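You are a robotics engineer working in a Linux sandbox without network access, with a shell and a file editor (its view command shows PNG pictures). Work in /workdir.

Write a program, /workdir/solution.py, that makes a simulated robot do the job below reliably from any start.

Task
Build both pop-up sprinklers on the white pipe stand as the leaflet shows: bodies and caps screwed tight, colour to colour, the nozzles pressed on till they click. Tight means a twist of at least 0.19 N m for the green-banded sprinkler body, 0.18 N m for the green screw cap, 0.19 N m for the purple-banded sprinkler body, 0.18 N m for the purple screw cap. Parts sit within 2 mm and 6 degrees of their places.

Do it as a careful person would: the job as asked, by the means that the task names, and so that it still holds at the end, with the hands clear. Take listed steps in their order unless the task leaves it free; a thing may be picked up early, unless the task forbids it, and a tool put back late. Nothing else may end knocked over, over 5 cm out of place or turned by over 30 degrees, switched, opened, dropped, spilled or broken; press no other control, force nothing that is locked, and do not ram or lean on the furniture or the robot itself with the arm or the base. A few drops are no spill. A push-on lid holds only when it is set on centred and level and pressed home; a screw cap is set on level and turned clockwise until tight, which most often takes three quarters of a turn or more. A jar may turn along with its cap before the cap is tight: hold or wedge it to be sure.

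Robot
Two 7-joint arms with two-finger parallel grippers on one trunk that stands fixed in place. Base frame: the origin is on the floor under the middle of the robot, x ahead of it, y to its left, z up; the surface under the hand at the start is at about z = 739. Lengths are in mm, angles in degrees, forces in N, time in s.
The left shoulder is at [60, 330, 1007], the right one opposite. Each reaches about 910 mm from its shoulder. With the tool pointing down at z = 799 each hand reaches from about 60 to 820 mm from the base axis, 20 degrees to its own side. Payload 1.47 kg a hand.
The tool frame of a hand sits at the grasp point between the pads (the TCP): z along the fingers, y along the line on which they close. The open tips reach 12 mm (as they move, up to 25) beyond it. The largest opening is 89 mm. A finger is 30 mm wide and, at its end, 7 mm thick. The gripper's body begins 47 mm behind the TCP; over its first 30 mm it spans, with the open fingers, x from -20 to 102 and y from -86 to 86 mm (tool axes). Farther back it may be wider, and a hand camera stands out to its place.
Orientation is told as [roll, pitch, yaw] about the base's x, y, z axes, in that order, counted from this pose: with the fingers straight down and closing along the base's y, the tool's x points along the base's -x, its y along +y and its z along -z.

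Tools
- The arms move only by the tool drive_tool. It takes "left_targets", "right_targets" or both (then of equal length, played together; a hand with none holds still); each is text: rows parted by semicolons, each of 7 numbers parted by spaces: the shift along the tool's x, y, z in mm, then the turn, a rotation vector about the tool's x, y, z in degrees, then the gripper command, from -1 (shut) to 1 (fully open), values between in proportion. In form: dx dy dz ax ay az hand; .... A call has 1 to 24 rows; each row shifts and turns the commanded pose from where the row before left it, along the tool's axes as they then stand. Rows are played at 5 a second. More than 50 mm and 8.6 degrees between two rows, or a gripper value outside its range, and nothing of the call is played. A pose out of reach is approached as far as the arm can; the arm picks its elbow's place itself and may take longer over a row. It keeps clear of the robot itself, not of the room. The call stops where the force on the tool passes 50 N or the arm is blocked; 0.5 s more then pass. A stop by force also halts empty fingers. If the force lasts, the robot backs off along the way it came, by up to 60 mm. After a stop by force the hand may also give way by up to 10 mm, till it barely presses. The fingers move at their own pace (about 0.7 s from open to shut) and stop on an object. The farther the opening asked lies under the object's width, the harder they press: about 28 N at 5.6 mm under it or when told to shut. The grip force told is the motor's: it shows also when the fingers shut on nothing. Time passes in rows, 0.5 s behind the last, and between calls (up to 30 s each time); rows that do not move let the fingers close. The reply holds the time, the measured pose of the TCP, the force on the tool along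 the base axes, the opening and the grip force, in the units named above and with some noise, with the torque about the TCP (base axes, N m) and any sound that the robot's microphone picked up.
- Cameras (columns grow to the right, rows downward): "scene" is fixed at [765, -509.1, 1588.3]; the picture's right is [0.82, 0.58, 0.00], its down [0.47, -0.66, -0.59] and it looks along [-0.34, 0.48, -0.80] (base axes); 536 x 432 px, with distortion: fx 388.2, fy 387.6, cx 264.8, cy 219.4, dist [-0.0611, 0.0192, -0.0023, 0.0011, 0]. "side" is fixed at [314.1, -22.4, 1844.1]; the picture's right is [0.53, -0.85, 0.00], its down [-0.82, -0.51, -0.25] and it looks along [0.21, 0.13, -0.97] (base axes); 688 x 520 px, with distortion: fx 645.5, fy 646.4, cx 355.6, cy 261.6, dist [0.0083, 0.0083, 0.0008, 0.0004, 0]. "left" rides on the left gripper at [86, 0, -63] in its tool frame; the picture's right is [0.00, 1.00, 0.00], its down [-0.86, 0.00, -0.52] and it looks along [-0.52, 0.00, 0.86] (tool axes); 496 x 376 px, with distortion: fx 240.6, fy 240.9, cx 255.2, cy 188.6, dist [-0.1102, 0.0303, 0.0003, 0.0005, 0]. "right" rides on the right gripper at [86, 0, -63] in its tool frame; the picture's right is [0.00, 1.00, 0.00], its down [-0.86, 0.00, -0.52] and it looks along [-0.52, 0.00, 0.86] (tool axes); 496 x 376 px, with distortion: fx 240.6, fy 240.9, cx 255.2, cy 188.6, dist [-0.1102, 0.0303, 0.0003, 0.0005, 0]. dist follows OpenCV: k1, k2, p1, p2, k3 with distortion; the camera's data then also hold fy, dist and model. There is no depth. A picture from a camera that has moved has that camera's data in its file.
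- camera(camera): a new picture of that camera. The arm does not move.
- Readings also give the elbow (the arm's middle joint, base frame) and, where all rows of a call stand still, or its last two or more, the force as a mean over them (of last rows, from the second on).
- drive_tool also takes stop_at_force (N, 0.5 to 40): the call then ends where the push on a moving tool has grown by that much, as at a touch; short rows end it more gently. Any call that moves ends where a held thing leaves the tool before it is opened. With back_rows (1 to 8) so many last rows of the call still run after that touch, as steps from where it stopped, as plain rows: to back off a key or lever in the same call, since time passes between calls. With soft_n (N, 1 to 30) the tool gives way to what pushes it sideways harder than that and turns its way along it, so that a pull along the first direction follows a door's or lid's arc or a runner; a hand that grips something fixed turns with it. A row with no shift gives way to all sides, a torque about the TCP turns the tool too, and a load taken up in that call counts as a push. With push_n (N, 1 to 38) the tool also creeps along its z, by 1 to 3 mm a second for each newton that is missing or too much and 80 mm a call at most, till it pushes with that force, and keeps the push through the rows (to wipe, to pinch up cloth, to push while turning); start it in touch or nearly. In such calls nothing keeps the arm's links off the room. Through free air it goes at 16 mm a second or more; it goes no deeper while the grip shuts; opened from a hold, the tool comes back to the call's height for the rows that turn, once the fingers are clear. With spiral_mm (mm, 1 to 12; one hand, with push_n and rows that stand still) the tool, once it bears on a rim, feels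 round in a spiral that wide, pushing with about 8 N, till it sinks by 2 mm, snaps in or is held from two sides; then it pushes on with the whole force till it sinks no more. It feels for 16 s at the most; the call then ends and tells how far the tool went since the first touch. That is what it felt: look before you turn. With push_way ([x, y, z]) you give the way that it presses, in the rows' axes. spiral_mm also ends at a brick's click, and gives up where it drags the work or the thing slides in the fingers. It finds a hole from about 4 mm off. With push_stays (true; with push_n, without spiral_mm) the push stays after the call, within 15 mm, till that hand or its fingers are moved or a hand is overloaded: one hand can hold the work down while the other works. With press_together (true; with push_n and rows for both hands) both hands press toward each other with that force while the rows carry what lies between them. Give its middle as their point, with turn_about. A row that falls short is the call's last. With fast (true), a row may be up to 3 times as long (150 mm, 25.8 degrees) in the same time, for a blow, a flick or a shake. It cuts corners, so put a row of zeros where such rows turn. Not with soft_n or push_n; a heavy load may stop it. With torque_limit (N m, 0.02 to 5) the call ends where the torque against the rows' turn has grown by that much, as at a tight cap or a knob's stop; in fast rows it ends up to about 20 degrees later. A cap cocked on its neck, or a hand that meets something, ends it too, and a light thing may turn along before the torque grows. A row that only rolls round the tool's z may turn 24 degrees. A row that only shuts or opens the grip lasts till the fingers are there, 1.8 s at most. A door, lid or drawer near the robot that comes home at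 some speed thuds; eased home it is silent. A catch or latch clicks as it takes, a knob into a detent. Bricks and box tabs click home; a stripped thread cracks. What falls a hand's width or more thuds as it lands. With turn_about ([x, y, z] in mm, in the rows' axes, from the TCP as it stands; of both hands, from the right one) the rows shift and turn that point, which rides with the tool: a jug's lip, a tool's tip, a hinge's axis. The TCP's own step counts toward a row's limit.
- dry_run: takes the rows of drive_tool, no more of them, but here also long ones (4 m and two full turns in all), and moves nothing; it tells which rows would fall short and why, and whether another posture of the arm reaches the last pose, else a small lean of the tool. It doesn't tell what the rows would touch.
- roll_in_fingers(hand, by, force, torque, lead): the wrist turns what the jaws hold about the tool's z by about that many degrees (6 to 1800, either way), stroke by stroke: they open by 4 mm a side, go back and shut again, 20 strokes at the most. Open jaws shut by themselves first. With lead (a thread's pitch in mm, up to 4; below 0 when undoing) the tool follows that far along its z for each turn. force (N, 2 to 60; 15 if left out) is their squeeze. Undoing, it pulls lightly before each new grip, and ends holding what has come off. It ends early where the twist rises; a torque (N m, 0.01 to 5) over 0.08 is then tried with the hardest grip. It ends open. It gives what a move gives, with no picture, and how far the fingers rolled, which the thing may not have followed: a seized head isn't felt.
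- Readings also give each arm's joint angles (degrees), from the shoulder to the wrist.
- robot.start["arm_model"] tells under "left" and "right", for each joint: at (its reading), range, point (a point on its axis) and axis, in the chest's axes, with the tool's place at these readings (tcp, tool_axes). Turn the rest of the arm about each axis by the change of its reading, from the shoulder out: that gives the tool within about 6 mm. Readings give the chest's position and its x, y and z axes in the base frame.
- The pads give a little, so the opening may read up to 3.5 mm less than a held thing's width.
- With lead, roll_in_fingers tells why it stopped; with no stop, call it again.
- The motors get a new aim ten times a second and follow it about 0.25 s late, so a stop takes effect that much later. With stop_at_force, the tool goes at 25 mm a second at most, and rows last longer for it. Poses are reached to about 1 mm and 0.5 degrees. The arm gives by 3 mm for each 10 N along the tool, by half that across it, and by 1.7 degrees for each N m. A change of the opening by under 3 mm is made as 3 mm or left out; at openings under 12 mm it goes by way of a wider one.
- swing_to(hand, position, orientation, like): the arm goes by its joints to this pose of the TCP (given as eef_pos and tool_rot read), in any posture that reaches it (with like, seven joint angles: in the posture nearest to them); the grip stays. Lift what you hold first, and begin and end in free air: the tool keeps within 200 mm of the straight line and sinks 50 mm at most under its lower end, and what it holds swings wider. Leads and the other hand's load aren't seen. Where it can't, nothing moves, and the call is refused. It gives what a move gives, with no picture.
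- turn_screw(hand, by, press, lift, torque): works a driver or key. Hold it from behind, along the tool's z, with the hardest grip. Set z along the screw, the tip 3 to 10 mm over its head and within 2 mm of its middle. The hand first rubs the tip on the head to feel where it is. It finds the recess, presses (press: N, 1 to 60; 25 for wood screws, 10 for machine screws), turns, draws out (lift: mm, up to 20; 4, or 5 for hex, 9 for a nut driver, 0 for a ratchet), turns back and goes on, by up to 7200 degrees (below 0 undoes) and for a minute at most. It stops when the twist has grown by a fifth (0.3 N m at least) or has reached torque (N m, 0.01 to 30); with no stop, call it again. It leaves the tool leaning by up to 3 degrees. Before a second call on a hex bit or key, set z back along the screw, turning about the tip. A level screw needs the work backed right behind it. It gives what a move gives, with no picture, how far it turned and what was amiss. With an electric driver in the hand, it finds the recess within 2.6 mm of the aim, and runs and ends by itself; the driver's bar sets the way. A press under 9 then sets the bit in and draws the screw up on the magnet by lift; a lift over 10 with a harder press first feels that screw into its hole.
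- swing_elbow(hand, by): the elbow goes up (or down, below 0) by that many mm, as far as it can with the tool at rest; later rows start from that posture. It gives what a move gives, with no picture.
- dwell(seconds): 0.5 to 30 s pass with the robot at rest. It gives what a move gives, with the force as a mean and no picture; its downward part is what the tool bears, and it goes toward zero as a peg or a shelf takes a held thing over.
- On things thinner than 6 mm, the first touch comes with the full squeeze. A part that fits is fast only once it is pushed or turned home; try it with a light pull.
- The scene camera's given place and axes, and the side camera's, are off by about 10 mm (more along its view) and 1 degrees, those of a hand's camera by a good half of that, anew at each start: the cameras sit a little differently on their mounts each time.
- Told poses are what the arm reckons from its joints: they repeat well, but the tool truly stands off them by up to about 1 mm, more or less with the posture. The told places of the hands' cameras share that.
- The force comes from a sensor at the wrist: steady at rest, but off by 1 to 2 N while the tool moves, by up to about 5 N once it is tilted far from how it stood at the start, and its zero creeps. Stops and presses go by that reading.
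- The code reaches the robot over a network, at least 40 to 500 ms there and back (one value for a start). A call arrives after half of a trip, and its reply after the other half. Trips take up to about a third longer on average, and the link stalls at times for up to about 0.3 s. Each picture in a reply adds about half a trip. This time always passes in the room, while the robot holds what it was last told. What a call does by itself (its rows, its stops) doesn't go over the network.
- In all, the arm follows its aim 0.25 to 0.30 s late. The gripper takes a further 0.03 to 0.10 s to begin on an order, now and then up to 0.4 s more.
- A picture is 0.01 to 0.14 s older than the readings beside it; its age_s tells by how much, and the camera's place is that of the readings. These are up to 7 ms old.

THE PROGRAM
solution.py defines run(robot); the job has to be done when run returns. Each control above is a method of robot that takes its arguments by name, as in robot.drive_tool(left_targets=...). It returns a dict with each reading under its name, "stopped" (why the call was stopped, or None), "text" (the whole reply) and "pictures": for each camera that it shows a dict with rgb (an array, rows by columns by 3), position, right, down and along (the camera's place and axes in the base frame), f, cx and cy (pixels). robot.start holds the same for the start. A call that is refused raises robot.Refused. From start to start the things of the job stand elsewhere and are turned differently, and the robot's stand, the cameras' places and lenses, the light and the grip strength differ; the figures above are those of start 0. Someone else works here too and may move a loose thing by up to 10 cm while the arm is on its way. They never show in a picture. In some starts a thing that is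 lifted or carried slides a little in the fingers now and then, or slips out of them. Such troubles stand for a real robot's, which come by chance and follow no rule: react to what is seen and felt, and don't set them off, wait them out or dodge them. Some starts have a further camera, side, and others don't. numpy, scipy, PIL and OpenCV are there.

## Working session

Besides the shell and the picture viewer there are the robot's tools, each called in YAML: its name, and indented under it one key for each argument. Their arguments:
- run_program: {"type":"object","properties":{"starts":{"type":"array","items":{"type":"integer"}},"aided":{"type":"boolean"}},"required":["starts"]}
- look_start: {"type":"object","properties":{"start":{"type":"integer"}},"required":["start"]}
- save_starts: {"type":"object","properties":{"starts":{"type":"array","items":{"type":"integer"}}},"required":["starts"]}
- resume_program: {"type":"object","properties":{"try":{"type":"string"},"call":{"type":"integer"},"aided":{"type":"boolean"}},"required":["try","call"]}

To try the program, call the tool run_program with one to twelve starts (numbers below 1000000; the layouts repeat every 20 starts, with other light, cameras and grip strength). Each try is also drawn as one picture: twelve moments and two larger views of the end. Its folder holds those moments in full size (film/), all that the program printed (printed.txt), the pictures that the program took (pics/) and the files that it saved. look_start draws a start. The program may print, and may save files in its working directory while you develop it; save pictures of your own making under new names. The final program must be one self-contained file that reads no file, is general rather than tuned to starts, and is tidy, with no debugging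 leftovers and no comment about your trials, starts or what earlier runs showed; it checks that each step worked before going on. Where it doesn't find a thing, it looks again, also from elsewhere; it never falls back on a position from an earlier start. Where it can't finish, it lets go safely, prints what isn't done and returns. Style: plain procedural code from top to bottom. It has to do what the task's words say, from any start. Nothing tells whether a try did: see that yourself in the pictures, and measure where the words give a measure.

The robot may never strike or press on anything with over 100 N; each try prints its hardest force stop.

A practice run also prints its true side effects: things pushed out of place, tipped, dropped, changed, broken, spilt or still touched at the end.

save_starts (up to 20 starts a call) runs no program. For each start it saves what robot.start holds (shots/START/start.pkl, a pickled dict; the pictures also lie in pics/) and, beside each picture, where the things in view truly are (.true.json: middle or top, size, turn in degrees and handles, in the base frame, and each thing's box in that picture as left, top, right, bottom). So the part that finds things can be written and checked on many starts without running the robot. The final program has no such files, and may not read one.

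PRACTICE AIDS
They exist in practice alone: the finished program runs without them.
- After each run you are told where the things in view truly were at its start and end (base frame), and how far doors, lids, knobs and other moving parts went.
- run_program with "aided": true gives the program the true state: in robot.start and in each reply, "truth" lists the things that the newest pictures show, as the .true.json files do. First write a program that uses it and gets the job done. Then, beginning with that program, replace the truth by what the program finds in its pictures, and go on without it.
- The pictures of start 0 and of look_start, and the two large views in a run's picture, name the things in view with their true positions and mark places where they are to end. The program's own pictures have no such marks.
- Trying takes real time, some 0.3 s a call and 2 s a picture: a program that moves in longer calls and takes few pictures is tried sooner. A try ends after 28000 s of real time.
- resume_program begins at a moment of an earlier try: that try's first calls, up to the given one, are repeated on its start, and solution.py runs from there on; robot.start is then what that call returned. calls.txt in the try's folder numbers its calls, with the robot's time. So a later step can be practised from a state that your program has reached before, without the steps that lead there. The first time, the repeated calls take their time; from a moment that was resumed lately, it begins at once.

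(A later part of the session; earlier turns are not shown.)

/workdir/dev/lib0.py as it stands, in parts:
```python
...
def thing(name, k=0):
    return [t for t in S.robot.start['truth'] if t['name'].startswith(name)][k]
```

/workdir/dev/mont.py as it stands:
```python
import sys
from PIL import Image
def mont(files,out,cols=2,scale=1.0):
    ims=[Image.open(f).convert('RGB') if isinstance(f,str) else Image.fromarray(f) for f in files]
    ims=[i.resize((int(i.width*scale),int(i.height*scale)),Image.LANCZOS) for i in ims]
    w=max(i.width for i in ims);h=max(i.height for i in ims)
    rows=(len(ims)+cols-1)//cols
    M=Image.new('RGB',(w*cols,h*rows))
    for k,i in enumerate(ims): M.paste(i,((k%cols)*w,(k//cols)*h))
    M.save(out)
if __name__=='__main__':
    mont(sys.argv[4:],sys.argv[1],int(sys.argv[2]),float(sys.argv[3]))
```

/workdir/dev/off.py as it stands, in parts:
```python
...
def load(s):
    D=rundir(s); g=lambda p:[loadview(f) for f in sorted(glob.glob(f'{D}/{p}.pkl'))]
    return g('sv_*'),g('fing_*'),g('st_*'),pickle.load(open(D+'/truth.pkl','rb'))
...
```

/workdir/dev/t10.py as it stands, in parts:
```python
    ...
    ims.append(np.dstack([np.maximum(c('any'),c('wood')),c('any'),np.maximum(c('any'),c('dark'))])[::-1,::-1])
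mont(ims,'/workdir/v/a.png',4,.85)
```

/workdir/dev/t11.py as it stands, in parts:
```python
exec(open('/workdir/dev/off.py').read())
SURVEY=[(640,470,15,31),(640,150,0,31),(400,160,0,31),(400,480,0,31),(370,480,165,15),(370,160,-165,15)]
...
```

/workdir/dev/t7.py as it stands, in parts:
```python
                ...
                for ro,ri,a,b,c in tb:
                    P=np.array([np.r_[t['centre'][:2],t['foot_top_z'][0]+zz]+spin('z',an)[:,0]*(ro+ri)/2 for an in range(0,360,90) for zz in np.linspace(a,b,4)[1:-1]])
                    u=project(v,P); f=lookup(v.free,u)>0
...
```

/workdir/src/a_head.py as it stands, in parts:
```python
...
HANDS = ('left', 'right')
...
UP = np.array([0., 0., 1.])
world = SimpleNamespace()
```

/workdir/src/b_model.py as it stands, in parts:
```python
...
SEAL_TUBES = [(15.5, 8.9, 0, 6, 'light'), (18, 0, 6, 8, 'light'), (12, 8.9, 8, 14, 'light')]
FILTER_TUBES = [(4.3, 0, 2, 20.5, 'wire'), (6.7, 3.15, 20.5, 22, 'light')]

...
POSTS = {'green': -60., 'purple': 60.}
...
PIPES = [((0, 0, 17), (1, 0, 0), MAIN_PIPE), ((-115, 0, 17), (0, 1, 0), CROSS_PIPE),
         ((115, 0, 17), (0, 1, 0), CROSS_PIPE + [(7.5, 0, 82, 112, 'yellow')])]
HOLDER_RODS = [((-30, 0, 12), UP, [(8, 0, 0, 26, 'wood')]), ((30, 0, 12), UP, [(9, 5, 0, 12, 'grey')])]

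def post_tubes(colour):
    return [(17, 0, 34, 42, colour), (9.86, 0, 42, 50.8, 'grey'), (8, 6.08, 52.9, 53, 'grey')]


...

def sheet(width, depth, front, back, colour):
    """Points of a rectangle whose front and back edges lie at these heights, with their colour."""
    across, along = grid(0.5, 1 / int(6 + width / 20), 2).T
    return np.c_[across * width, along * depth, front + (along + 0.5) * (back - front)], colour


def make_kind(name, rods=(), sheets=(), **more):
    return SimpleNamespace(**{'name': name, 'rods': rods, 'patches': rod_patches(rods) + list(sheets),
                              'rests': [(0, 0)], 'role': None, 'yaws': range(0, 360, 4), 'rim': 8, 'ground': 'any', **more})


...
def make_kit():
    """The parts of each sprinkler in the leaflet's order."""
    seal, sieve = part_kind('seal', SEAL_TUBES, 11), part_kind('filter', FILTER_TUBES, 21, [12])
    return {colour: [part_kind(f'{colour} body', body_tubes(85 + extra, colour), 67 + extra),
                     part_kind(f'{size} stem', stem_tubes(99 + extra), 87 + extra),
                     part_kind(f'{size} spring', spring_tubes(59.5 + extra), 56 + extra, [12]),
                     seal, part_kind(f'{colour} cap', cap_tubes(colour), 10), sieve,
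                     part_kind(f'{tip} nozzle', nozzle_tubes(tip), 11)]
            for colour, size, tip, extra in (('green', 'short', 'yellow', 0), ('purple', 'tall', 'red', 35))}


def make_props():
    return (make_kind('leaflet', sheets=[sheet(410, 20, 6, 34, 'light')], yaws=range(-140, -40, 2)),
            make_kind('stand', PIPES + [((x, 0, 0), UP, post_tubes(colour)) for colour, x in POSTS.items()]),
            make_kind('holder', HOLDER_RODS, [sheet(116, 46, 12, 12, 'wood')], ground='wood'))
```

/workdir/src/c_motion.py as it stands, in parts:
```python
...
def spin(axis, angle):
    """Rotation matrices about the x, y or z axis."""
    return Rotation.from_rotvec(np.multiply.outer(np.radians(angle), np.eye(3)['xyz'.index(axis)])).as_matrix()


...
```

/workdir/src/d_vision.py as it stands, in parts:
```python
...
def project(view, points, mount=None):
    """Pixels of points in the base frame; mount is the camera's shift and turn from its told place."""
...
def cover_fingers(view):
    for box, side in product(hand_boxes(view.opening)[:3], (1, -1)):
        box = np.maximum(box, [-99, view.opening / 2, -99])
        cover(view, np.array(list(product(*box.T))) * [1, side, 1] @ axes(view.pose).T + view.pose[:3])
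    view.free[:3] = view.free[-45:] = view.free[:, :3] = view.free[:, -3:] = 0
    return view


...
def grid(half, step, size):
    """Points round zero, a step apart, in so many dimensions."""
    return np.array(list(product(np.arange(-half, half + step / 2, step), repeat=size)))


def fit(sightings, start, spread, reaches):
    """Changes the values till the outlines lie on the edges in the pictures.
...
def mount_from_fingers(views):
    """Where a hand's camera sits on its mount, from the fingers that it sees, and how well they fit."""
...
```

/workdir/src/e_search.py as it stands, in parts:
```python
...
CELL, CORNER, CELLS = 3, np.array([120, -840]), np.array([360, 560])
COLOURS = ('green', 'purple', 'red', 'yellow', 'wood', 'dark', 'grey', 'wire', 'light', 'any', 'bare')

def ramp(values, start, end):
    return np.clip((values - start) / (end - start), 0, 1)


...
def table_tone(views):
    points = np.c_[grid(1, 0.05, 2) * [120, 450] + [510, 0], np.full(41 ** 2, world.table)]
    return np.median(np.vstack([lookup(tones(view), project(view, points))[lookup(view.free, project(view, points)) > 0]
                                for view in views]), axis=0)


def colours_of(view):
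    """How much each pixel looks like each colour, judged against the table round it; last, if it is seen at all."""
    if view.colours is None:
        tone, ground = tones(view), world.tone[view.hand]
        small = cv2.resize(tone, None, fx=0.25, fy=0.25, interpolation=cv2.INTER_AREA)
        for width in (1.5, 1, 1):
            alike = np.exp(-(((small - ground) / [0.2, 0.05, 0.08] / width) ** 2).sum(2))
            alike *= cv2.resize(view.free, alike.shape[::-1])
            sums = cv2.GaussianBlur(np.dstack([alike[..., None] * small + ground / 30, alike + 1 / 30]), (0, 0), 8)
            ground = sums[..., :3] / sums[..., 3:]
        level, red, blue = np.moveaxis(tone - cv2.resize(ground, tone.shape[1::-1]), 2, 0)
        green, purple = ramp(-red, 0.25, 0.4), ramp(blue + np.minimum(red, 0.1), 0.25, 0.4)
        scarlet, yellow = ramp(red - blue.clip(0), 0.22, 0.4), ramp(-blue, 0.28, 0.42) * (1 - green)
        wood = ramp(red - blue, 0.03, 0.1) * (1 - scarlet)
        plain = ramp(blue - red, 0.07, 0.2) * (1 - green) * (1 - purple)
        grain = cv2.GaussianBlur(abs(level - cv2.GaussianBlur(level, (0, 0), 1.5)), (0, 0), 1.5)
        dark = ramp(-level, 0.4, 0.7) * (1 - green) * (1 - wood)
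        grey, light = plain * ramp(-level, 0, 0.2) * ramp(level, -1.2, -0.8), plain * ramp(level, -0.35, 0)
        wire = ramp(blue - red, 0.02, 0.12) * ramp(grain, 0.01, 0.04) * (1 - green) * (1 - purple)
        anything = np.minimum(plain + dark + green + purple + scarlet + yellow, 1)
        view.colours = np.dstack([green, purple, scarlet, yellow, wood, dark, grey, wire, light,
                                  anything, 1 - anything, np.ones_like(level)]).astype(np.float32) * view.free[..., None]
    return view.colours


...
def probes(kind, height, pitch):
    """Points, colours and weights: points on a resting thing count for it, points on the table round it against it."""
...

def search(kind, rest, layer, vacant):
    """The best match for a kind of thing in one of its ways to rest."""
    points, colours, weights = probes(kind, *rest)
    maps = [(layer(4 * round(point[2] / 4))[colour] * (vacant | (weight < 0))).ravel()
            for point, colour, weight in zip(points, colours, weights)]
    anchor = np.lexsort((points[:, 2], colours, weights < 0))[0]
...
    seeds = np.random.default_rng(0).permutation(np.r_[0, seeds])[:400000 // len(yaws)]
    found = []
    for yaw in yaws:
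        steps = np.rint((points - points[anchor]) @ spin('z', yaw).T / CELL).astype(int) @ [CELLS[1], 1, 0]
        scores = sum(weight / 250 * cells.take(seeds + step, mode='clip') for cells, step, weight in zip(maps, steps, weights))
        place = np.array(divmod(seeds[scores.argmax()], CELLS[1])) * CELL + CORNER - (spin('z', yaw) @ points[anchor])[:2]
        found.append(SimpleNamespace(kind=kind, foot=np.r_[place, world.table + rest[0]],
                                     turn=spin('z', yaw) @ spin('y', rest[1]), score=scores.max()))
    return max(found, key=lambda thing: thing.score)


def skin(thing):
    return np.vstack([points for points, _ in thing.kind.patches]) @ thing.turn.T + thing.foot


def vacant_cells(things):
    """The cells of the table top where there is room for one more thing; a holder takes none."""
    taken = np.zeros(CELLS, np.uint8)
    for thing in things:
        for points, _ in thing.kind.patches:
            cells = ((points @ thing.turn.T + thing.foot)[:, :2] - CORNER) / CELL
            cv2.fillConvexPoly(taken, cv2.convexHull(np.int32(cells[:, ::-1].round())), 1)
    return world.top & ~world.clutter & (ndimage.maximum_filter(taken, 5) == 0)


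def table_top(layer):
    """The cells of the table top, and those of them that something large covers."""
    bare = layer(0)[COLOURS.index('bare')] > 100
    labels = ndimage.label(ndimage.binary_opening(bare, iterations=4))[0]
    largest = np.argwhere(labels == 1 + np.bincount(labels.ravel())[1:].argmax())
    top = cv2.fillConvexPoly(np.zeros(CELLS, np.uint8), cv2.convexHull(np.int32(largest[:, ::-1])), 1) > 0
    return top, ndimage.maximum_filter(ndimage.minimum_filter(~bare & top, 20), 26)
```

run_program:
  starts: [42,43,45,46,47,48,49,52,55,56]
  aided: true

```text
start 42: the program ran to its end; ended at 204 s after 99 calls; force stops 0; side effects: none; picture: runs/016_start42/film.png
truly, at the start (base frame, mm): white pipe stand middle [619.0, 214.0, 765.0], turned 9.0 degrees; short riser stem middle [450.0, 449.0, 788.0], turned -71.0 degrees; short riser spring middle [432.0, 255.0, 768.0], turned -39.0 degrees; wiper seal middle [569.0, 384.0, 746.0], turned -126.0 degrees; nozzle filter middle [362.0, 504.0, 750.0], turned -55.0 degrees; tall riser stem middle [684.0, -46.0, 806.0], turned 18.0 degrees; tall riser spring middle [452.0, -212.0, 798.0], turned -78.0 degrees; wiper seal middle [654.0, -140.0, 746.0], turned -44.0 degrees; nozzle filter middle [546.0, -167.0, 750.0], turned -100.0 degrees; green-banded sprinkler body middle [693.0, 498.0, 757.0], turned -35.0 degrees; green screw cap middle [503.0, 589.0, 748.0], turned 151.0 degrees; yellow spray nozzle middle [351.0, 304.0, 747.0], turned -109.0 degrees; purple-banded sprinkler body middle [500.0, -31.0, 757.0], turned 67.0 degrees; purple screw cap middle [430.0, 166.0, 748.0], turned 55.0 degrees; red spray nozzle middle [600.0, -171.0, 747.0], turned 132.0 degrees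; wooden parts holder middle [446.0, -183.0, 758.0], turned -78.0 degrees
truly, at the end (base frame, mm): white pipe stand middle [619.0, 214.0, 765.0], turned 9.0 degrees; short riser stem middle [450.0, 449.0, 788.0], turned -71.0 degrees; short riser spring middle [432.0, 255.0, 768.0], turned -39.0 degrees; wiper seal middle [569.0, 384.0, 746.0], turned -126.0 degrees; nozzle filter middle [362.0, 504.0, 750.0], turned -55.0 degrees; tall riser stem middle [684.0, -46.0, 806.0], turned 18.0 degrees; tall riser spring middle [452.0, -212.0, 798.0], turned -78.0 degrees; wiper seal middle [654.0, -140.0, 746.0], turned -44.0 degrees; nozzle filter middle [546.0, -167.0, 750.0], turned -100.0 degrees; green-banded sprinkler body middle [693.0, 498.0, 757.0], turned -35.0 degrees; green screw cap middle [503.0, 589.0, 748.0], turned 151.0 degrees; yellow spray nozzle middle [351.0, 304.0, 747.0], turned -109.0 degrees; purple-banded sprinkler body middle [500.0, -31.0, 757.0], turned 67.0 degrees; purple screw cap middle [430.0, 166.0, 748.0], turned 55.0 degrees; red spray nozzle middle [600.0, -171.0, 747.0], turned 132.0 degrees; wooden parts holder middle [395.0, 543.0, 758.0], turned -82.0 degrees

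start 43: the program ran to its end; ended at 165 s after 91 calls; force stops 0; side effects: none; picture: runs/016_start43/film.png
truly, at the start (base frame, mm): white pipe stand middle [592.0, -8.0, 776.0], turned -103.0 degrees; short riser stem middle [901.0, 318.0, 799.0], turned -22.0 degrees; short riser spring middle [481.0, 152.0, 779.0], turned -163.0 degrees; wiper seal middle [545.0, 217.0, 756.0], turned 101.0 degrees; nozzle filter middle [544.0, 488.0, 760.0], turned -157.0 degrees; tall riser stem middle [735.0, -67.0, 816.0], turned 118.0 degrees; tall riser spring middle [457.0, -414.0, 809.0], turned -122.0 degrees; wiper seal middle [430.0, -59.0, 756.0], turned 32.0 degrees; nozzle filter middle [507.0, -215.0, 760.0], turned 124.0 degrees; green-banded sprinkler body middle [420.0, 170.0, 768.0], turned -95.0 degrees; green screw cap middle [804.0, 431.0, 758.0], turned -30.0 degrees; yellow spray nozzle middle [691.0, 164.0, 758.0], turned 52.0 degrees; purple-banded sprinkler body middle [634.0, -320.0, 768.0], turned -142.0 degrees; purple screw cap middle [437.0, 36.0, 758.0], turned -86.0 degrees; red spray nozzle middle [416.0, -231.0, 758.0], turned -123.0 degrees; wooden parts holder middle [473.0, -388.0, 768.0], turned -122.0 degrees
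truly, at the end (base frame, mm): white pipe stand middle [592.0, -8.0, 776.0], turned -103.0 degrees; short riser stem middle [901.0, 318.0, 799.0], turned -22.0 degrees; short riser spring middle [481.0, 152.0, 779.0], turned -163.0 degrees; wiper seal middle [545.0, 217.0, 756.0], turned 101.0 degrees; nozzle filter middle [544.0, 488.0, 760.0], turned -157.0 degrees; tall riser stem middle [735.0, -67.0, 816.0], turned 118.0 degrees; tall riser spring middle [457.0, -414.0, 809.0], turned -122.0 degrees; wiper seal middle [430.0, -59.0, 756.0], turned 32.0 degrees; nozzle filter middle [507.0, -215.0, 760.0], turned 124.0 degrees; green-banded sprinkler body middle [420.0, 170.0, 768.0], turned -95.0 degrees; green screw cap middle [804.0, 431.0, 758.0], turned -30.0 degrees; yellow spray nozzle middle [691.0, 164.0, 758.0], turned 52.0 degrees; purple-banded sprinkler body middle [634.0, -320.0, 768.0], turned -142.0 degrees; purple screw cap middle [437.0, 36.0, 758.0], turned -86.0 degrees; red spray nozzle middle [416.0, -231.0, 758.0], turned -123.0 degrees; wooden parts holder middle [473.0, -388.0, 768.0], turned -122.0 degrees

start 45: the program ran to its end; ended at 173 s after 92 calls; force stops 0; side effects: none; picture: runs/016_start45/film.png
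truly, at the start (base frame, mm): white pipe stand middle [598.0, -31.0, 764.0], turned 88.0 degrees; short riser stem middle [738.0, 0.0, 787.0], turned 92.0 degrees; short riser spring middle [747.0, 172.0, 767.0], turned 40.0 degrees; wiper seal middle [421.0, 65.0, 744.0], turned -128.0 degrees; nozzle filter middle [535.0, 152.0, 743.0], turned 53.0 degrees; tall riser stem middle [545.0, -252.0, 804.0], turned 12.0 degrees; tall riser spring middle [481.0, -454.0, 797.0], turned -93.0 degrees; wiper seal middle [697.0, -353.0, 744.0], turned 60.0 degrees; nozzle filter middle [488.0, -347.0, 748.0], turned 107.0 degrees; green-banded sprinkler body middle [616.0, 290.0, 756.0], turned -115.0 degrees; green screw cap middle [679.0, 197.0, 746.0], turned 175.0 degrees; yellow spray nozzle middle [662.0, 140.0, 746.0], turned 149.0 degrees; purple-banded sprinkler body middle [753.0, -187.0, 756.0], turned 69.0 degrees; purple screw cap middle [431.0, -105.0, 746.0], turned -55.0 degrees; red spray nozzle middle [631.0, -265.0, 746.0], turned 130.0 degrees; wooden parts holder middle [508.0, 230.0, 756.0], turned -105.0 degrees
truly, at the end (base frame, mm): white pipe stand middle [598.0, -31.0, 764.0], turned 88.0 degrees; short riser stem middle [738.0, 0.0, 787.0], turned 92.0 degrees; short riser spring middle [747.0, 172.0, 767.0], turned 40.0 degrees; wiper seal middle [421.0, 65.0, 744.0], turned -128.0 degrees; nozzle filter middle [535.0, 152.0, 743.0], turned 53.0 degrees; tall riser stem middle [545.0, -252.0, 804.0], turned 12.0 degrees; tall riser spring middle [481.0, -454.0, 797.0], turned -93.0 degrees; wiper seal middle [697.0, -353.0, 744.0], turned 60.0 degrees; nozzle filter middle [488.0, -347.0, 748.0], turned 107.0 degrees; green-banded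 sprinkler body middle [616.0, 290.0, 756.0], turned -115.0 degrees; green screw cap middle [679.0, 197.0, 746.0], turned 175.0 degrees; yellow spray nozzle middle [662.0, 140.0, 746.0], turned 149.0 degrees; purple-banded sprinkler body middle [753.0, -187.0, 756.0], turned 69.0 degrees; purple screw cap middle [431.0, -105.0, 746.0], turned -55.0 degrees; red spray nozzle middle [631.0, -265.0, 746.0], turned 130.0 degrees; wooden parts holder middle [482.0, -424.0, 756.0], turned -93.0 degrees

start 46: the program ran to its end; ended at 174 s after 93 calls; force stops 0; side effects: none; picture: runs/016_start46/film.png
truly, at the start (base frame, mm): white pipe stand middle [475.0, 192.0, 776.0], turned -178.0 degrees; short riser stem middle [263.0, 313.0, 799.0], turned -148.0 degrees; short riser spring middle [292.0, 135.0, 779.0], turned 39.0 degrees; wiper seal middle [365.0, 486.0, 756.0], turned -60.0 degrees; nozzle filter middle [381.0, 450.0, 760.0], turned -62.0 degrees; tall riser stem middle [432.0, -265.0, 816.0], turned -76.0 degrees; tall riser spring middle [549.0, -314.0, 808.0], turned -117.0 degrees; wiper seal middle [384.0, -393.0, 756.0], turned 74.0 degrees; nozzle filter middle [348.0, -288.0, 760.0], turned -107.0 degrees; green-banded sprinkler body middle [438.0, 471.0, 768.0], turned -25.0 degrees; green screw cap middle [444.0, 368.0, 758.0], turned 103.0 degrees; yellow spray nozzle middle [241.0, 433.0, 758.0], turned 69.0 degrees; purple-banded sprinkler body middle [477.0, -189.0, 768.0], turned 176.0 degrees; purple screw cap middle [441.0, -60.0, 758.0], turned -42.0 degrees; red spray nozzle middle [355.0, -23.0, 758.0], turned -132.0 degrees; wooden parts holder middle [304.0, 418.0, 768.0], turned -80.0 degrees
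truly, at the end (base frame, mm): white pipe stand middle [475.0, 192.0, 776.0], turned -178.0 degrees; short riser stem middle [263.0, 313.0, 799.0], turned -148.0 degrees; short riser spring middle [292.0, 135.0, 779.0], turned 39.0 degrees; wiper seal middle [365.0, 486.0, 756.0], turned -60.0 degrees; nozzle filter middle [381.0, 450.0, 760.0], turned -62.0 degrees; tall riser stem middle [432.0, -265.0, 816.0], turned -76.0 degrees; tall riser spring middle [549.0, -314.0, 808.0], turned -117.0 degrees; wiper seal middle [384.0, -393.0, 756.0], turned 74.0 degrees; nozzle filter middle [348.0, -288.0, 760.0], turned -107.0 degrees; green-banded sprinkler body middle [438.0, 471.0, 768.0], turned -25.0 degrees; green screw cap middle [444.0, 368.0, 758.0], turned 103.0 degrees; yellow spray nozzle middle [241.0, 433.0, 758.0], turned 69.0 degrees; purple-banded sprinkler body middle [477.0, -189.0, 768.0], turned 176.0 degrees; purple screw cap middle [441.0, -60.0, 758.0], turned -42.0 degrees; red spray nozzle middle [355.0, -23.0, 758.0], turned -132.0 degrees; wooden parts holder middle [304.0, 418.0, 768.0], turned -80.0 degrees

start 47: the program ran to its end; ended at 147 s after 91 calls; force stops 0; side effects: none; picture: runs/016_start47/film.png
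truly, at the start (base frame, mm): white pipe stand middle [560.0, 5.0, 774.0], turned -92.0 degrees; short riser stem middle [569.0, 240.0, 797.0], turned -13.0 degrees; short riser spring middle [616.0, 391.0, 778.0], turned 72.0 degrees; wiper seal middle [462.0, 191.0, 755.0], turned -12.0 degrees; nozzle filter middle [484.0, 476.0, 759.0], turned 168.0 degrees; tall riser stem middle [435.0, -389.0, 815.0], turned 38.0 degrees; tall riser spring middle [276.0, -345.0, 807.0], turned -93.0 degrees; wiper seal middle [363.0, -290.0, 755.0], turned -123.0 degrees; nozzle filter middle [368.0, -393.0, 759.0], turned -80.0 degrees; green-banded sprinkler body middle [479.0, 368.0, 767.0], turned 107.0 degrees; green screw cap middle [400.0, 79.0, 757.0], turned 75.0 degrees; yellow spray nozzle middle [464.0, 279.0, 756.0], turned -158.0 degrees; purple-banded sprinkler body middle [318.0, -215.0, 767.0], turned 170.0 degrees; purple screw cap middle [530.0, -290.0, 757.0], turned 6.0 degrees; red spray nozzle middle [355.0, -58.0, 756.0], turned 7.0 degrees; wooden parts holder middle [380.0, 386.0, 767.0], turned -94.0 degrees
truly, at the end (base frame, mm): white pipe stand middle [560.0, 5.0, 774.0], turned -92.0 degrees; short riser stem middle [569.0, 240.0, 797.0], turned -13.0 degrees; short riser spring middle [616.0, 391.0, 778.0], turned 72.0 degrees; wiper seal middle [462.0, 191.0, 755.0], turned -12.0 degrees; nozzle filter middle [484.0, 476.0, 759.0], turned 168.0 degrees; tall riser stem middle [435.0, -389.0, 815.0], turned 38.0 degrees; tall riser spring middle [276.0, -345.0, 807.0], turned -93.0 degrees; wiper seal middle [363.0, -290.0, 755.0], turned -123.0 degrees; nozzle filter middle [368.0, -393.0, 759.0], turned -80.0 degrees; green-banded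 sprinkler body middle [479.0, 368.0, 767.0], turned 107.0 degrees; green screw cap middle [400.0, 79.0, 757.0], turned 75.0 degrees; yellow spray nozzle middle [464.0, 279.0, 756.0], turned -158.0 degrees; purple-banded sprinkler body middle [318.0, -215.0, 767.0], turned 170.0 degrees; purple screw cap middle [530.0, -290.0, 757.0], turned 6.0 degrees; red spray nozzle middle [355.0, -58.0, 756.0], turned 7.0 degrees; wooden parts holder middle [380.0, 386.0, 767.0], turned -94.0 degrees

start 48: the program ran to its end; ended at 159 s after 91 calls; force stops 0; side effects: none; picture: runs/016_start48/film.png
truly, at the start (base frame, mm): white pipe stand middle [458.0, 99.0, 762.0], turned -90.0 degrees; short riser stem middle [642.0, 138.0, 785.0], turned 82.0 degrees; short riser spring middle [400.0, 344.0, 766.0], turned -143.0 degrees; wiper seal middle [278.0, 324.0, 743.0], turned 5.0 degrees; nozzle filter middle [333.0, 196.0, 747.0], turned -118.0 degrees; tall riser stem middle [278.0, 104.0, 803.0], turned -175.0 degrees; tall riser spring middle [379.0, -273.0, 795.0], turned -95.0 degrees; wiper seal middle [509.0, -137.0, 743.0], turned -145.0 degrees; nozzle filter middle [282.0, -376.0, 747.0], turned -114.0 degrees; green-banded sprinkler body middle [478.0, 477.0, 755.0], turned 172.0 degrees; green screw cap middle [463.0, 395.0, 745.0], turned 130.0 degrees; yellow spray nozzle middle [277.0, 151.0, 744.0], turned -170.0 degrees; purple-banded sprinkler body middle [560.0, -325.0, 755.0], turned -83.0 degrees; purple screw cap middle [424.0, -87.0, 745.0], turned -111.0 degrees; red spray nozzle middle [324.0, 91.0, 744.0], turned -26.0 degrees; wooden parts holder middle [381.0, -243.0, 755.0], turned -95.0 degrees
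truly, at the end (base frame, mm): white pipe stand middle [458.0, 99.0, 762.0], turned -90.0 degrees; short riser stem middle [642.0, 138.0, 785.0], turned 82.0 degrees; short riser spring middle [400.0, 344.0, 766.0], turned -143.0 degrees; wiper seal middle [278.0, 324.0, 743.0], turned 5.0 degrees; nozzle filter middle [333.0, 196.0, 747.0], turned -118.0 degrees; tall riser stem middle [278.0, 104.0, 803.0], turned -175.0 degrees; tall riser spring middle [379.0, -273.0, 795.0], turned -95.0 degrees; wiper seal middle [509.0, -137.0, 743.0], turned -145.0 degrees; nozzle filter middle [282.0, -376.0, 747.0], turned -114.0 degrees; green-banded sprinkler body middle [478.0, 477.0, 755.0], turned 172.0 degrees; green screw cap middle [463.0, 395.0, 745.0], turned 130.0 degrees; yellow spray nozzle middle [277.0, 151.0, 744.0], turned -170.0 degrees; purple-banded sprinkler body middle [560.0, -325.0, 755.0], turned -83.0 degrees; purple screw cap middle [424.0, -87.0, 745.0], turned -111.0 degrees; red spray nozzle middle [324.0, 91.0, 744.0], turned -26.0 degrees; wooden parts holder middle [323.0, 427.0, 755.0], turned -89.0 degrees

start 49: the program ran to its end; ended at 157 s after 95 calls; force stops 0; side effects: none; picture: runs/016_start49/film.png
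truly, at the start (base frame, mm): white pipe stand middle [553.0, 222.0, 759.0], turned -81.0 degrees; short riser stem middle [411.0, 402.0, 782.0], turned -17.0 degrees; short riser spring middle [282.0, 417.0, 763.0], turned 149.0 degrees; wiper seal middle [494.0, 420.0, 740.0], turned -147.0 degrees; nozzle filter middle [318.0, 258.0, 744.0], turned 71.0 degrees; tall riser stem middle [611.0, 30.0, 800.0], turned -178.0 degrees; tall riser spring middle [482.0, -223.0, 792.0], turned -70.0 degrees; wiper seal middle [655.0, -32.0, 740.0], turned -170.0 degrees; nozzle filter middle [640.0, -62.0, 744.0], turned -178.0 degrees; green-banded sprinkler body middle [513.0, 554.0, 751.0], turned 49.0 degrees; green screw cap middle [391.0, 255.0, 742.0], turned 33.0 degrees; yellow spray nozzle middle [420.0, 497.0, 741.0], turned 30.0 degrees; purple-banded sprinkler body middle [649.0, -150.0, 751.0], turned 79.0 degrees; purple screw cap middle [761.0, -18.0, 742.0], turned 112.0 degrees; red spray nozzle middle [704.0, 161.0, 741.0], turned 5.0 degrees; wooden parts holder middle [472.0, -194.0, 752.0], turned -70.0 degrees
truly, at the end (base frame, mm): white pipe stand middle [553.0, 222.0, 759.0], turned -81.0 degrees; short riser stem middle [411.0, 402.0, 782.0], turned -17.0 degrees; short riser spring middle [282.0, 417.0, 763.0], turned 149.0 degrees; wiper seal middle [494.0, 420.0, 740.0], turned -147.0 degrees; nozzle filter middle [318.0, 258.0, 744.0], turned 71.0 degrees; tall riser stem middle [611.0, 30.0, 800.0], turned -178.0 degrees; tall riser spring middle [482.0, -223.0, 792.0], turned -70.0 degrees; wiper seal middle [655.0, -32.0, 740.0], turned -170.0 degrees; nozzle filter middle [640.0, -62.0, 744.0], turned -178.0 degrees; green-banded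 sprinkler body middle [513.0, 554.0, 751.0], turned 49.0 degrees; green screw cap middle [391.0, 255.0, 742.0], turned 33.0 degrees; yellow spray nozzle middle [420.0, 497.0, 741.0], turned 30.0 degrees; purple-banded sprinkler body middle [649.0, -150.0, 751.0], turned 79.0 degrees; purple screw cap middle [761.0, -18.0, 742.0], turned 112.0 degrees; red spray nozzle middle [704.0, 161.0, 741.0], turned 5.0 degrees; wooden parts holder middle [343.0, 537.0, 752.0], turned -78.0 degrees

start 52: the program ran to its end; ended at 155 s after 93 calls; force stops 0; side effects: none; picture: runs/016_start52/film.png
truly, at the start (base frame, mm): white pipe stand middle [590.0, 82.0, 767.0], turned -52.0 degrees; short riser stem middle [400.0, 323.0, 790.0], turned 122.0 degrees; short riser spring middle [314.0, 260.0, 770.0], turned -11.0 degrees; wiper seal middle [547.0, 491.0, 747.0], turned 94.0 degrees; nozzle filter middle [518.0, 305.0, 751.0], turned -167.0 degrees; tall riser stem middle [568.0, -254.0, 807.0], turned -48.0 degrees; tall riser spring middle [507.0, -294.0, 800.0], turned -79.0 degrees; wiper seal middle [518.0, -143.0, 747.0], turned -44.0 degrees; nozzle filter middle [571.0, -206.0, 751.0], turned -112.0 degrees; green-banded sprinkler body middle [472.0, 370.0, 759.0], turned -164.0 degrees; green screw cap middle [469.0, 444.0, 749.0], turned -57.0 degrees; yellow spray nozzle middle [372.0, 133.0, 749.0], turned 98.0 degrees; purple-banded sprinkler body middle [843.0, -194.0, 759.0], turned -126.0 degrees; purple screw cap middle [389.0, -205.0, 749.0], turned 180.0 degrees; red spray nozzle middle [831.0, -95.0, 749.0], turned 44.0 degrees; wooden parts holder middle [375.0, 427.0, 759.0], turned -81.0 degrees
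truly, at the end (base frame, mm): white pipe stand middle [590.0, 82.0, 767.0], turned -52.0 degrees; short riser stem middle [400.0, 323.0, 790.0], turned 122.0 degrees; short riser spring middle [314.0, 260.0, 770.0], turned -11.0 degrees; wiper seal middle [547.0, 491.0, 747.0], turned 94.0 degrees; nozzle filter middle [518.0, 305.0, 751.0], turned -167.0 degrees; tall riser stem middle [568.0, -254.0, 807.0], turned -48.0 degrees; tall riser spring middle [507.0, -294.0, 800.0], turned -79.0 degrees; wiper seal middle [518.0, -143.0, 747.0], turned -44.0 degrees; nozzle filter middle [571.0, -206.0, 751.0], turned -112.0 degrees; green-banded sprinkler body middle [472.0, 370.0, 759.0], turned -164.0 degrees; green screw cap middle [469.0, 444.0, 749.0], turned -57.0 degrees; yellow spray nozzle middle [372.0, 133.0, 749.0], turned 98.0 degrees; purple-banded sprinkler body middle [843.0, -194.0, 759.0], turned -126.0 degrees; purple screw cap middle [389.0, -205.0, 749.0], turned 180.0 degrees; red spray nozzle middle [831.0, -95.0, 749.0], turned 44.0 degrees; wooden parts holder middle [375.0, 427.0, 759.0], turned -81.0 degrees

start 55: the program ran to its end; ended at 165 s after 93 calls; force stops 0; side effects: none; picture: runs/016_start55/film.png
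truly, at the start (base frame, mm): white pipe stand middle [602.0, 141.0, 766.0], turned -99.0 degrees; short riser stem middle [780.0, 238.0, 789.0], turned -109.0 degrees; short riser spring middle [502.0, 526.0, 770.0], turned -48.0 degrees; wiper seal middle [623.0, 328.0, 747.0], turned -122.0 degrees; nozzle filter middle [556.0, 484.0, 751.0], turned -125.0 degrees; tall riser stem middle [408.0, -375.0, 807.0], turned -176.0 degrees; tall riser spring middle [346.0, -215.0, 799.0], turned -104.0 degrees; wiper seal middle [531.0, -147.0, 747.0], turned 39.0 degrees; nozzle filter middle [456.0, -147.0, 751.0], turned 37.0 degrees; green-banded sprinkler body middle [755.0, 319.0, 759.0], turned -161.0 degrees; green screw cap middle [750.0, 493.0, 749.0], turned 104.0 degrees; yellow spray nozzle middle [720.0, 417.0, 748.0], turned 27.0 degrees; purple-banded sprinkler body middle [522.0, -322.0, 759.0], turned 51.0 degrees; purple screw cap middle [747.0, -243.0, 749.0], turned -128.0 degrees; red spray nozzle middle [665.0, -128.0, 748.0], turned 97.0 degrees; wooden parts holder middle [548.0, 416.0, 759.0], turned -97.0 degrees
truly, at the end (base frame, mm): white pipe stand middle [602.0, 141.0, 766.0], turned -99.0 degrees; short riser stem middle [780.0, 238.0, 789.0], turned -109.0 degrees; short riser spring middle [502.0, 526.0, 770.0], turned -48.0 degrees; wiper seal middle [623.0, 328.0, 747.0], turned -122.0 degrees; nozzle filter middle [556.0, 484.0, 751.0], turned -125.0 degrees; tall riser stem middle [408.0, -375.0, 807.0], turned -176.0 degrees; tall riser spring middle [346.0, -215.0, 799.0], turned -104.0 degrees; wiper seal middle [531.0, -147.0, 747.0], turned 39.0 degrees; nozzle filter middle [456.0, -147.0, 751.0], turned 37.0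 degrees; green-banded sprinkler body middle [755.0, 319.0, 759.0], turned -161.0 degrees; green screw cap middle [750.0, 493.0, 749.0], turned 104.0 degrees; yellow spray nozzle middle [720.0, 417.0, 748.0], turned 27.0 degrees; purple-banded sprinkler body middle [522.0, -322.0, 759.0], turned 51.0 degrees; purple screw cap middle [747.0, -243.0, 749.0], turned -128.0 degrees; red spray nozzle middle [665.0, -128.0, 748.0], turned 97.0 degrees; wooden parts holder middle [548.0, 416.0, 759.0], turned -97.0 degrees

start 56: the program ran to its end; ended at 161 s after 91 calls; force stops 0; side effects: none; picture: runs/016_start56/film.png
truly, at the start (base frame, mm): white pipe stand middle [440.0, -67.0, 776.0], turned 59.0 degrees; short riser stem middle [584.0, 199.0, 799.0], turned 1.0 degrees; short riser spring middle [524.0, 314.0, 779.0], turned -107.0 degrees; wiper seal middle [461.0, 140.0, 756.0], turned 157.0 degrees; nozzle filter middle [416.0, 335.0, 760.0], turned 174.0 degrees; tall riser stem middle [565.0, -358.0, 816.0], turned -152.0 degrees; tall riser spring middle [292.0, -384.0, 809.0], turned -97.0 degrees; wiper seal middle [382.0, -421.0, 756.0], turned -83.0 degrees; nozzle filter middle [251.0, -444.0, 760.0], turned 83.0 degrees; green-banded sprinkler body middle [379.0, 200.0, 768.0], turned -168.0 degrees; green screw cap middle [255.0, 159.0, 758.0], turned -79.0 degrees; yellow spray nozzle middle [574.0, 311.0, 758.0], turned -23.0 degrees; purple-banded sprinkler body middle [237.0, -153.0, 768.0], turned 100.0 degrees; purple screw cap middle [451.0, -494.0, 758.0], turned 119.0 degrees; red spray nozzle middle [628.0, -311.0, 758.0], turned -2.0 degrees; wooden parts holder middle [296.0, -355.0, 768.0], turned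 -97.0 degrees
truly, at the end (base frame, mm): white pipe stand middle [440.0, -67.0, 776.0], turned 59.0 degrees; short riser stem middle [584.0, 199.0, 799.0], turned 1.0 degrees; short riser spring middle [524.0, 314.0, 779.0], turned -107.0 degrees; wiper seal middle [461.0, 140.0, 756.0], turned 157.0 degrees; tall riser stem middle [565.0, -358.0, 816.0], turned -152.0 degrees; tall riser spring middle [292.0, -384.0, 809.0], turned -97.0 degrees; wiper seal middle [382.0, -421.0, 756.0], turned -83.0 degrees; nozzle filter middle [251.0, -444.0, 760.0], turned 83.0 degrees; green-banded sprinkler body middle [379.0, 200.0, 768.0], turned -168.0 degrees; green screw cap middle [255.0, 159.0, 758.0], turned -79.0 degrees; yellow spray nozzle middle [574.0, 311.0, 758.0], turned -23.0 degrees; purple-banded sprinkler body middle [237.0, -153.0, 768.0], turned 100.0 degrees; purple screw cap middle [451.0, -494.0, 758.0], turned 119.0 degrees; red spray nozzle middle [628.0, -311.0, 758.0], turned -2.0 degrees; wooden parts holder middle [296.0, -355.0, 768.0], turned -97.0 degrees; wooden parts holder middle [326.0, 303.0, 768.0], turned -92.0 degrees
```

```bash
cd /workdir; python - <<'E'
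p='src/b_model.py'; s=open(p).read()
s=s.replace("(6.7, 3.15, 20.5, 22, 'light')","(6.7, 3.15, 20.5, 22, 'white')").replace("FILTER_TUBES, 21, [12])","FILTER_TUBES, 21)")
a=s.index("def sheet"); b=s.index("def make_kind")
s=s[:a]+'''def sheet(width, front, back):
    """Points of a rectangle whose front and back edges are given as (y, z)."""
    across, along = grid(0.5, 1 / int(6 + width / 20), 2).T
    return np.c_[across * width, np.outer(0.5 - along, front) + np.outer(0.5 + along, back)]


def border(width, depth):
    """Points round a level rectangle, in order."""
    corners = np.array([[1, 1, 0], [-1, 1, 0], [-1, -1, 0], [1, -1, 0], [1, 1, 0]]) * [width / 2, depth / 2, 0]
    return np.vstack([np.linspace(start, end, 200) for start, end in zip(corners, corners[1:])])


'''+s[b:]
s=s[:s.index("def make_props")]+'''def make_props():
    posts = [((x, 0, 0), UP, post_tubes(colour)) for colour, x in POSTS.items()]
    return SimpleNamespace(
        table=make_kind('table', sheets=[(border(TABLE_SIZE[0] - 12, TABLE_SIZE[1] - 12), 'bare')],
                        yaws=np.arange(-115, -65, 0.5), rim=12, ground='bare'),
        leaflet=make_kind('leaflet', sheets=[(sheet(410, (4, 6), (24, 34)), 'light')], yaws=range(-140, -40, 2)),
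        stand=make_kind('stand', PIPES + posts),
        holder=make_kind('holder', HOLDER_RODS, [(sheet(116, (-23, 12), (23, 12)), 'wood')], ground='wood'))
'''
s=s.replace("HOLDER_RODS =","TABLE_SIZE = (1400, 750)\nHOLDER_RODS =")
open(p,'w').write(s)
p='src/e_search.py'; s=open(p).read()
s=s.replace("'wood', 'dark', 'grey', 'wire', 'light',","'white', 'dark', 'grey', 'wood', 'wire', 'light',").replace("yellow, wood, dark, grey, wire, light,","yellow, white, dark, grey, wood, wire, light,")
s=s.replace("        anything =","        white = ramp(blue - red, 0.05, 0.15) * ramp(level, 0.05, 0.22) * (1 - purple)\n        anything =")
a=s.index("def search"); 
s=s[:a]+'''def search(kind, rest, layer, vacant):
    """The best match for a kind of thing in one of its ways to rest."""
    def best(seeds, steps):
        scores = sum(weight / 250 * cells.take(seeds + step, mode='clip') for cells, step, weight in zip(maps, steps, weights))
        return seeds[scores.argmax()], scores.max()

    points, colours, weights = probes(kind, *rest)
    maps = [(layer(4 * round(point[2] / 4))[colour] * (vacant | (weight < 0))).ravel()
            for point, colour, weight in zip(points, colours, weights)]
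    anchor = np.lexsort((points[:, 2], colours, weights < 0))[0]
    seeds = np.flatnonzero(ndimage.maximum_filter(maps[anchor].reshape(CELLS), 3) > 80)
    yaws = [0] if kind.role and rest[1] % 180 == 0 else kind.yaws
    seeds = np.random.default_rng(0).permutation(np.r_[0, seeds])[:500000 // len(yaws)]
    found, near = [], np.int_(grid(6, 1, 2)) @ [CELLS[1], 1]
    for yaw in yaws:
        steps = np.rint((points - points[anchor]) @ spin('z', yaw).T / CELL).astype(int) @ [CELLS[1], 1, 0]
        seed, score = best(best(seeds, steps)[0] + near, steps)
        place = np.array(divmod(seed, CELLS[1])) * CELL + CORNER - (spin('z', yaw) @ points[anchor])[:2]
        found.append(SimpleNamespace(kind=kind, foot=np.r_[place, world.table + rest[0]],
                                     turn=spin('z', yaw) @ spin('y', rest[1]), score=score))
    return max(found, key=lambda thing: thing.score)


def placed(thing, points):
    return np.array(points) @ thing.turn.T + thing.foot


def skin(thing):
    return placed(thing, np.vstack([points for points, _ in thing.kind.patches]))


def footprint(points):
    """The cells under a convex body."""
    cells = np.int32(np.rint((points[:, :2] - CORNER) / CELL))[:, ::-1]
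    return cv2.fillConvexPoly(np.zeros(CELLS, np.uint8), cv2.convexHull(cells.copy()), 1) > 0


def vacant_cells(things):
    """The cells of the table top that these things leave free."""
    taken = np.any([footprint(placed(thing, points)) for thing in things for points, _ in thing.kind.patches], axis=0)
    return world.top & ~world.clutter & ~ndimage.maximum_filter(taken, 5)


def thing_sighting(view, thing, first, mount=lambda values: None):
    """A thing in a view, for a fit whose values hold its shift and its turn from that index on."""
    def place(values):
        turn = cv2.Rodrigues(np.radians(values[first + 3:first + 6]))[0]
        return turn @ thing.turn, thing.foot + values[first:first + 3], mount(values)
    return view, partial(outline, thing.kind.rods), place


def refined(thing, views, spread=(3, 3, 0.3, 0.01, 0.01, 3), reaches=(3, 2, 1.5, 1.5)):
    """The thing, moved till its outline lies on the edges in the views."""
    sightings = [thing_sighting(view, thing, 0) for view in views]
    values, support = fit(sightings, np.zeros(6), spread, reaches)
    turn, foot, _ = sightings[0][2](values)
    return SimpleNamespace(**{**vars(thing), 'foot': foot, 'turn': turn, 'support': np.nansum(support) / max(np.isfinite(support).sum(), 1)})
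'''
open(p,'w').write(s)
p='dev/off.py'; s=open(p).read()
s=s.replace("01[45]_","01[456]_")
open(p,'w').write(s)
E
cat > dev/t9.py <<'E'
exec(open('/workdir/dev/off.py').read())
kit=make_kit(); props=make_props()
def match(t,k): return all(x in t['name'] for x in k.name.split())
def centre(t):
    if t.kind.role: return t.foot+t.turn[:,2]*t.kind.length/2
    return placed(t,[0,dict(stand=15,leaflet=96).get(t.kind.name,0),0])
ims=[]
for s in map(int,sys.argv[1:]):
    sv,fg,st,T=load(s); t0=time.time(); world.mount={h:np.zeros(6) for h in HANDS}; world.table=740.
    for i,h in enumerate(HANDS): world.mount[h]=mount_from_fingers([sv[6*i],fg[i]])[0]+[0,.6,0,.35,0,0]
    for v in sv: cover_fingers(v)
    world.tone={h:table_tone([v for v in sv if v.hand==h]) for h in HANDS}
    everywhere=np.ones(CELLS,bool)
    stand=refined(search(props.stand,(0,0),cache(partial(colour_layer,sv)),everywhere),sv,(5,5,10,.01,.01,3),(6,5,4,3,2,1.5))
    world.table=stand.foot[2]
    layer=cache(partial(colour_layer,sv))
    tb=search(props.table,(0,0),layer,everywhere); rim=placed(tb,border(*TABLE_SIZE)); world.top=footprint(rim)
    lf=search(props.leaflet,(0,0),layer,ndimage.minimum_filter(world.top,30))
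    for v in sv:
        m=cv2.fillPoly(np.zeros_like(v.free),[np.int32(project(v,rim))],1)
        cv2.fillConvexPoly(m,cv2.convexHull(np.int32(project(v,placed(lf,sheet(430,(-2,0),(193,270)))))),0)
        v.colours*=m[...,None]
    layer=cache(partial(colour_layer,sv))
    world.clutter=ndimage.maximum_filter(ndimage.minimum_filter((layer(0)[COLOURS.index('bare')]<100)&world.top,20),34)
    world.top=ndimage.maximum_filter(world.top,9)
    things=[lf,stand]; lf.all=[lf.score]; stand.all=[stand.score,stand.support]
    order=['body','cap','nozzle','stem','seal','spring','filter']
    for k in [props.holder]*2+sorted(kit['purple']+kit['green'],key=lambda k:order.index(k.role)):
        vac=vacant_cells([t for t in things if not(k.role and t.kind.name=='holder')]); R=[refined(search(k,r,layer,vac),sv) for r in k.rests]
        b=max(R,key=lambda t:t.score+t.support+.15*(t.turn[2,2]>.5)*(k.role!='body')); things.append(b); b.all=[t.score for t in R]+[t.support for t in R]
    print('START',s,round(time.time()-t0,1),'table',round(world.table-T[0]['foot_top_z'][0],1),round(tb.score,2))
    L=layer(0); im=np.dstack([L[COLOURS.index('any')]]*3)//2; im[...,2]+=np.uint8(~vacant_cells(things))*120; im=cv2.resize(im,None,fx=2,fy=2)[::-1,::-1].copy(); ims.append(im)
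    px=lambda p:tuple(int(x) for x in ((CELLS-.5-(np.array(p[:2])-CORNER)/CELL)*2)[::-1])
    for t in T: cv2.circle(im,px(t['centre']),2,(0,255,0),-1)
    for b in things:
        k=b.kind; c=[t for t in T if match(t,k)]
        vac=vacant_cells([t for t in things if not(k.role and t.kind.name=='holder')])
        e=min([norm((centre(b)-t['centre'])[:2]) for t in c],default=np.nan)
        F=[search(k,r,layer,vac) for r in k.rests]
        if k.role: F=[refined(f,sv) for f in F]
        f=max(F,key=lambda f:f.score); cv2.putText(im,k.name,px(centre(b)),0,.4,(255,255,0))
        if f.score>b.score-.15 and k.role: cv2.putText(im,k.name,px(centre(f)),0,.4,(255,0,0))
        if os.environ.get('ALL') or e>4 or f.score>b.score-.15:
            print(f'  {k.name:14s} err {e:6.1f}',np.array(b.all),'false',np.array([f.score for f in F]+[getattr(f,'support',0) for f in F]),centre(f).round()[:2],'' if e<8 else centre(b).round(),flush=True)
mont(ims,'/workdir/v/a.png',2,.8)
E
ALL=1 python dev/t9.py 56 52
```

```text
START 56 13.5 table 0.4 0.34
  leaflet        err    9.0 [0.23] false [0.12 0.  ] [ 278. -697.] [772.  45. 749.]
  stand          err    0.4 [0.23 0.71] false [0.02 0.  ] [ 137. -759.] 
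  holder         err    0.3 [0.62 0.76] false [0.19 0.  ] [521. 596.] 
  holder         err    9.9 [0.43 0.6 ] false [0.19 0.  ] [521. 596.] [ 306. -355.  749.]
  purple body    err    1.0 [0.08 0.46 0.12 0.25 0.65 0.25] false [0.08 0.   0.12 0.25 0.   0.25] [ 448. -440.] 
  green body     err    1.1 [0.04 0.45 0.05 0.12 0.62 0.13] false [0.04 0.   0.05 0.12 0.   0.13] [276. 102.] 
  purple cap     err    0.7 [0.57 0.42 0.53 0.65 0.43 0.53] false [0. 0. 0. 0. 0. 0.] [ 88. 840.] 
  green cap      err    0.5 [0.47 0.23 0.42 0.74 0.3  0.58] false [0. 0. 0. 0. 0. 0.] [ 88. 840.] 
  red nozzle     err    1.0 [0.43 0.49 0.35 0.75 0.59 0.57] false [0. 0. 0. 0. 0. 0.] [ 95. 830.] 
  yellow nozzle  err    0.3 [0.7  0.74 0.62 0.85 0.53 0.67] false [0. 0. 0. 0. 0. 0.] [ 95. 830.] 
  tall stem      err    0.1 [0.65 0.27 0.64 0.72 0.43 0.61] false [0.15 0.27 0.18 0.11 0.43 0.32] [ 187. -632.] 
  short stem     err    0.8 [0.68 0.28 0.66 0.67 0.3  0.47] false [0.2  0.25 0.2  0.2  0.35 0.31] [ 188. -650.] 
  seal           err    1.9 [0.69 0.42 0.57 0.76 0.55 0.65] false [0.23 0.22 0.2  0.12 0.35 0.17] [967. 603.] 
  seal           err    1.1 [0.64 0.3  0.53 0.77 0.35 0.66] false [0.23 0.22 0.2  0.12 0.35 0.17] [967. 603.] 
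  tall spring    err    1.2 [0.5  0.54 0.34 0.55 0.65 0.77 0.4  0.66] false [0.24 0.24 0.26 0.26 0.5  0.39 0.34 0.5 ] [ 280. -349.] 
  short spring   err    1.1 [0.57 0.47 0.41 0.58 0.79 0.49 0.3  0.79] false [0.22 0.24 0.27 0.24 0.55 0.47 0.56 0.57] [ 283. -353.] 
  filter         err    1.4 [0.69 0.43 0.53 0.83 0.51 0.59] false [0.28 0.43 0.37 0.55 0.52 0.6 ] [ 300. -325.] 
  filter         err    0.4 [0.67 0.43 0.43 0.96 0.51 0.59] false [0.28 0.43 0.37 0.55 0.52 0.6 ] [ 300. -325.] 
START 52 13.2 table -0.9 0.26
  leaflet        err  547.6 [0.09] false [0.05 0.  ] [ 554. -665.] [389. 409. 739.]
  stand          err    1.4 [0.32 0.55] false [0.01 0.  ] [571. 419.] 
  holder         err  310.2 [0.34 0.28] false [0.28 0.  ] [ 460. -578.] [341. 119. 739.]
  holder         err  679.4 [0.33 0.43] false [0.28 0.  ] [ 460. -578.] [ 530. -235.  739.]
  purple body    err  446.4 [0.   0.1  0.08 0.   0.23 0.22] false [0.   0.   0.08 0.   0.   0.22] [565.   3.] [ 397. -181.  758.]
  green body     err    1.1 [0.07 0.36 0.   0.17 0.55 0.  ] false [0. 0. 0. 0. 0. 0.] [ 99. 805.] 
  purple cap     err 1087.8 [0. 0. 0. 0. 0. 0.] false [0. 0. 0. 0. 0. 0.] [ 88. 840.] [ 88. 840. 748.]
  green cap      err    1.1 [0.37 0.28 0.37 0.74 0.25 0.62] false [0. 0. 0. 0. 0. 0.] [ 88. 840.] 
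  red nozzle     err 1182.2 [0. 0. 0. 0. 0. 0.] false [0. 0. 0. 0. 0. 0.] [ 95. 830.] [ 95. 830. 748.]
  yellow nozzle  err    0.5 [0.54 0.64 0.53 0.48 0.51 0.51] false [0. 0. 0. 0. 0. 0.] [ 95. 830.] 
  tall stem      err    3.6 [0.55 0.17 0.52 0.56 0.17 0.53] false [0.11 0.11 0.1  0.11 0.23 0.13] [577. 804.] 
  short stem     err  723.2 [0.14 0.14 0.12 0.18 0.16 0.25] false [0.09 0.14 0.1  0.1  0.16 0.22] [577. 804.] [ 276. -389.  789.]
  seal           err    1.4 [0.75 0.49 0.61 0.77 0.4  0.67] false [0.16 0.25 0.18 0.12 0.11 0.12] [471. 761.] 
  seal           err    4.7 [0.48 0.31 0.4  0.72 0.46 0.58] false [0.16 0.25 0.18 0.12 0.11 0.12] [471. 761.] 
  tall spring    err    2.4 [0.41 0.49 0.18 0.44 0.54 0.7  0.39 0.53] false [0.15 0.16 0.13 0.14 0.12 0.1  0.1  0.16] [ 224. -413.] 
  short spring   err   15.5 [0.28 0.31 0.21 0.21 0.26 0.33 0.26 0.25] false [0.15 0.17 0.16 0.12 0.14 0.16 0.2  0.2 ] [ 342. -371.] [327. 252. 781.]
  filter         err    1.5 [0.61 0.44 0.43 0.53 0.46 0.52] false [0.   0.25 0.24 0.   0.23 0.2 ] [509. 329.] 
  filter         err    4.7 [0.53 0.31 0.24 0.69 0.55 0.2 ] false [0.   0.25 0.24 0.   0.23 0.2 ] [509. 329.] 
```

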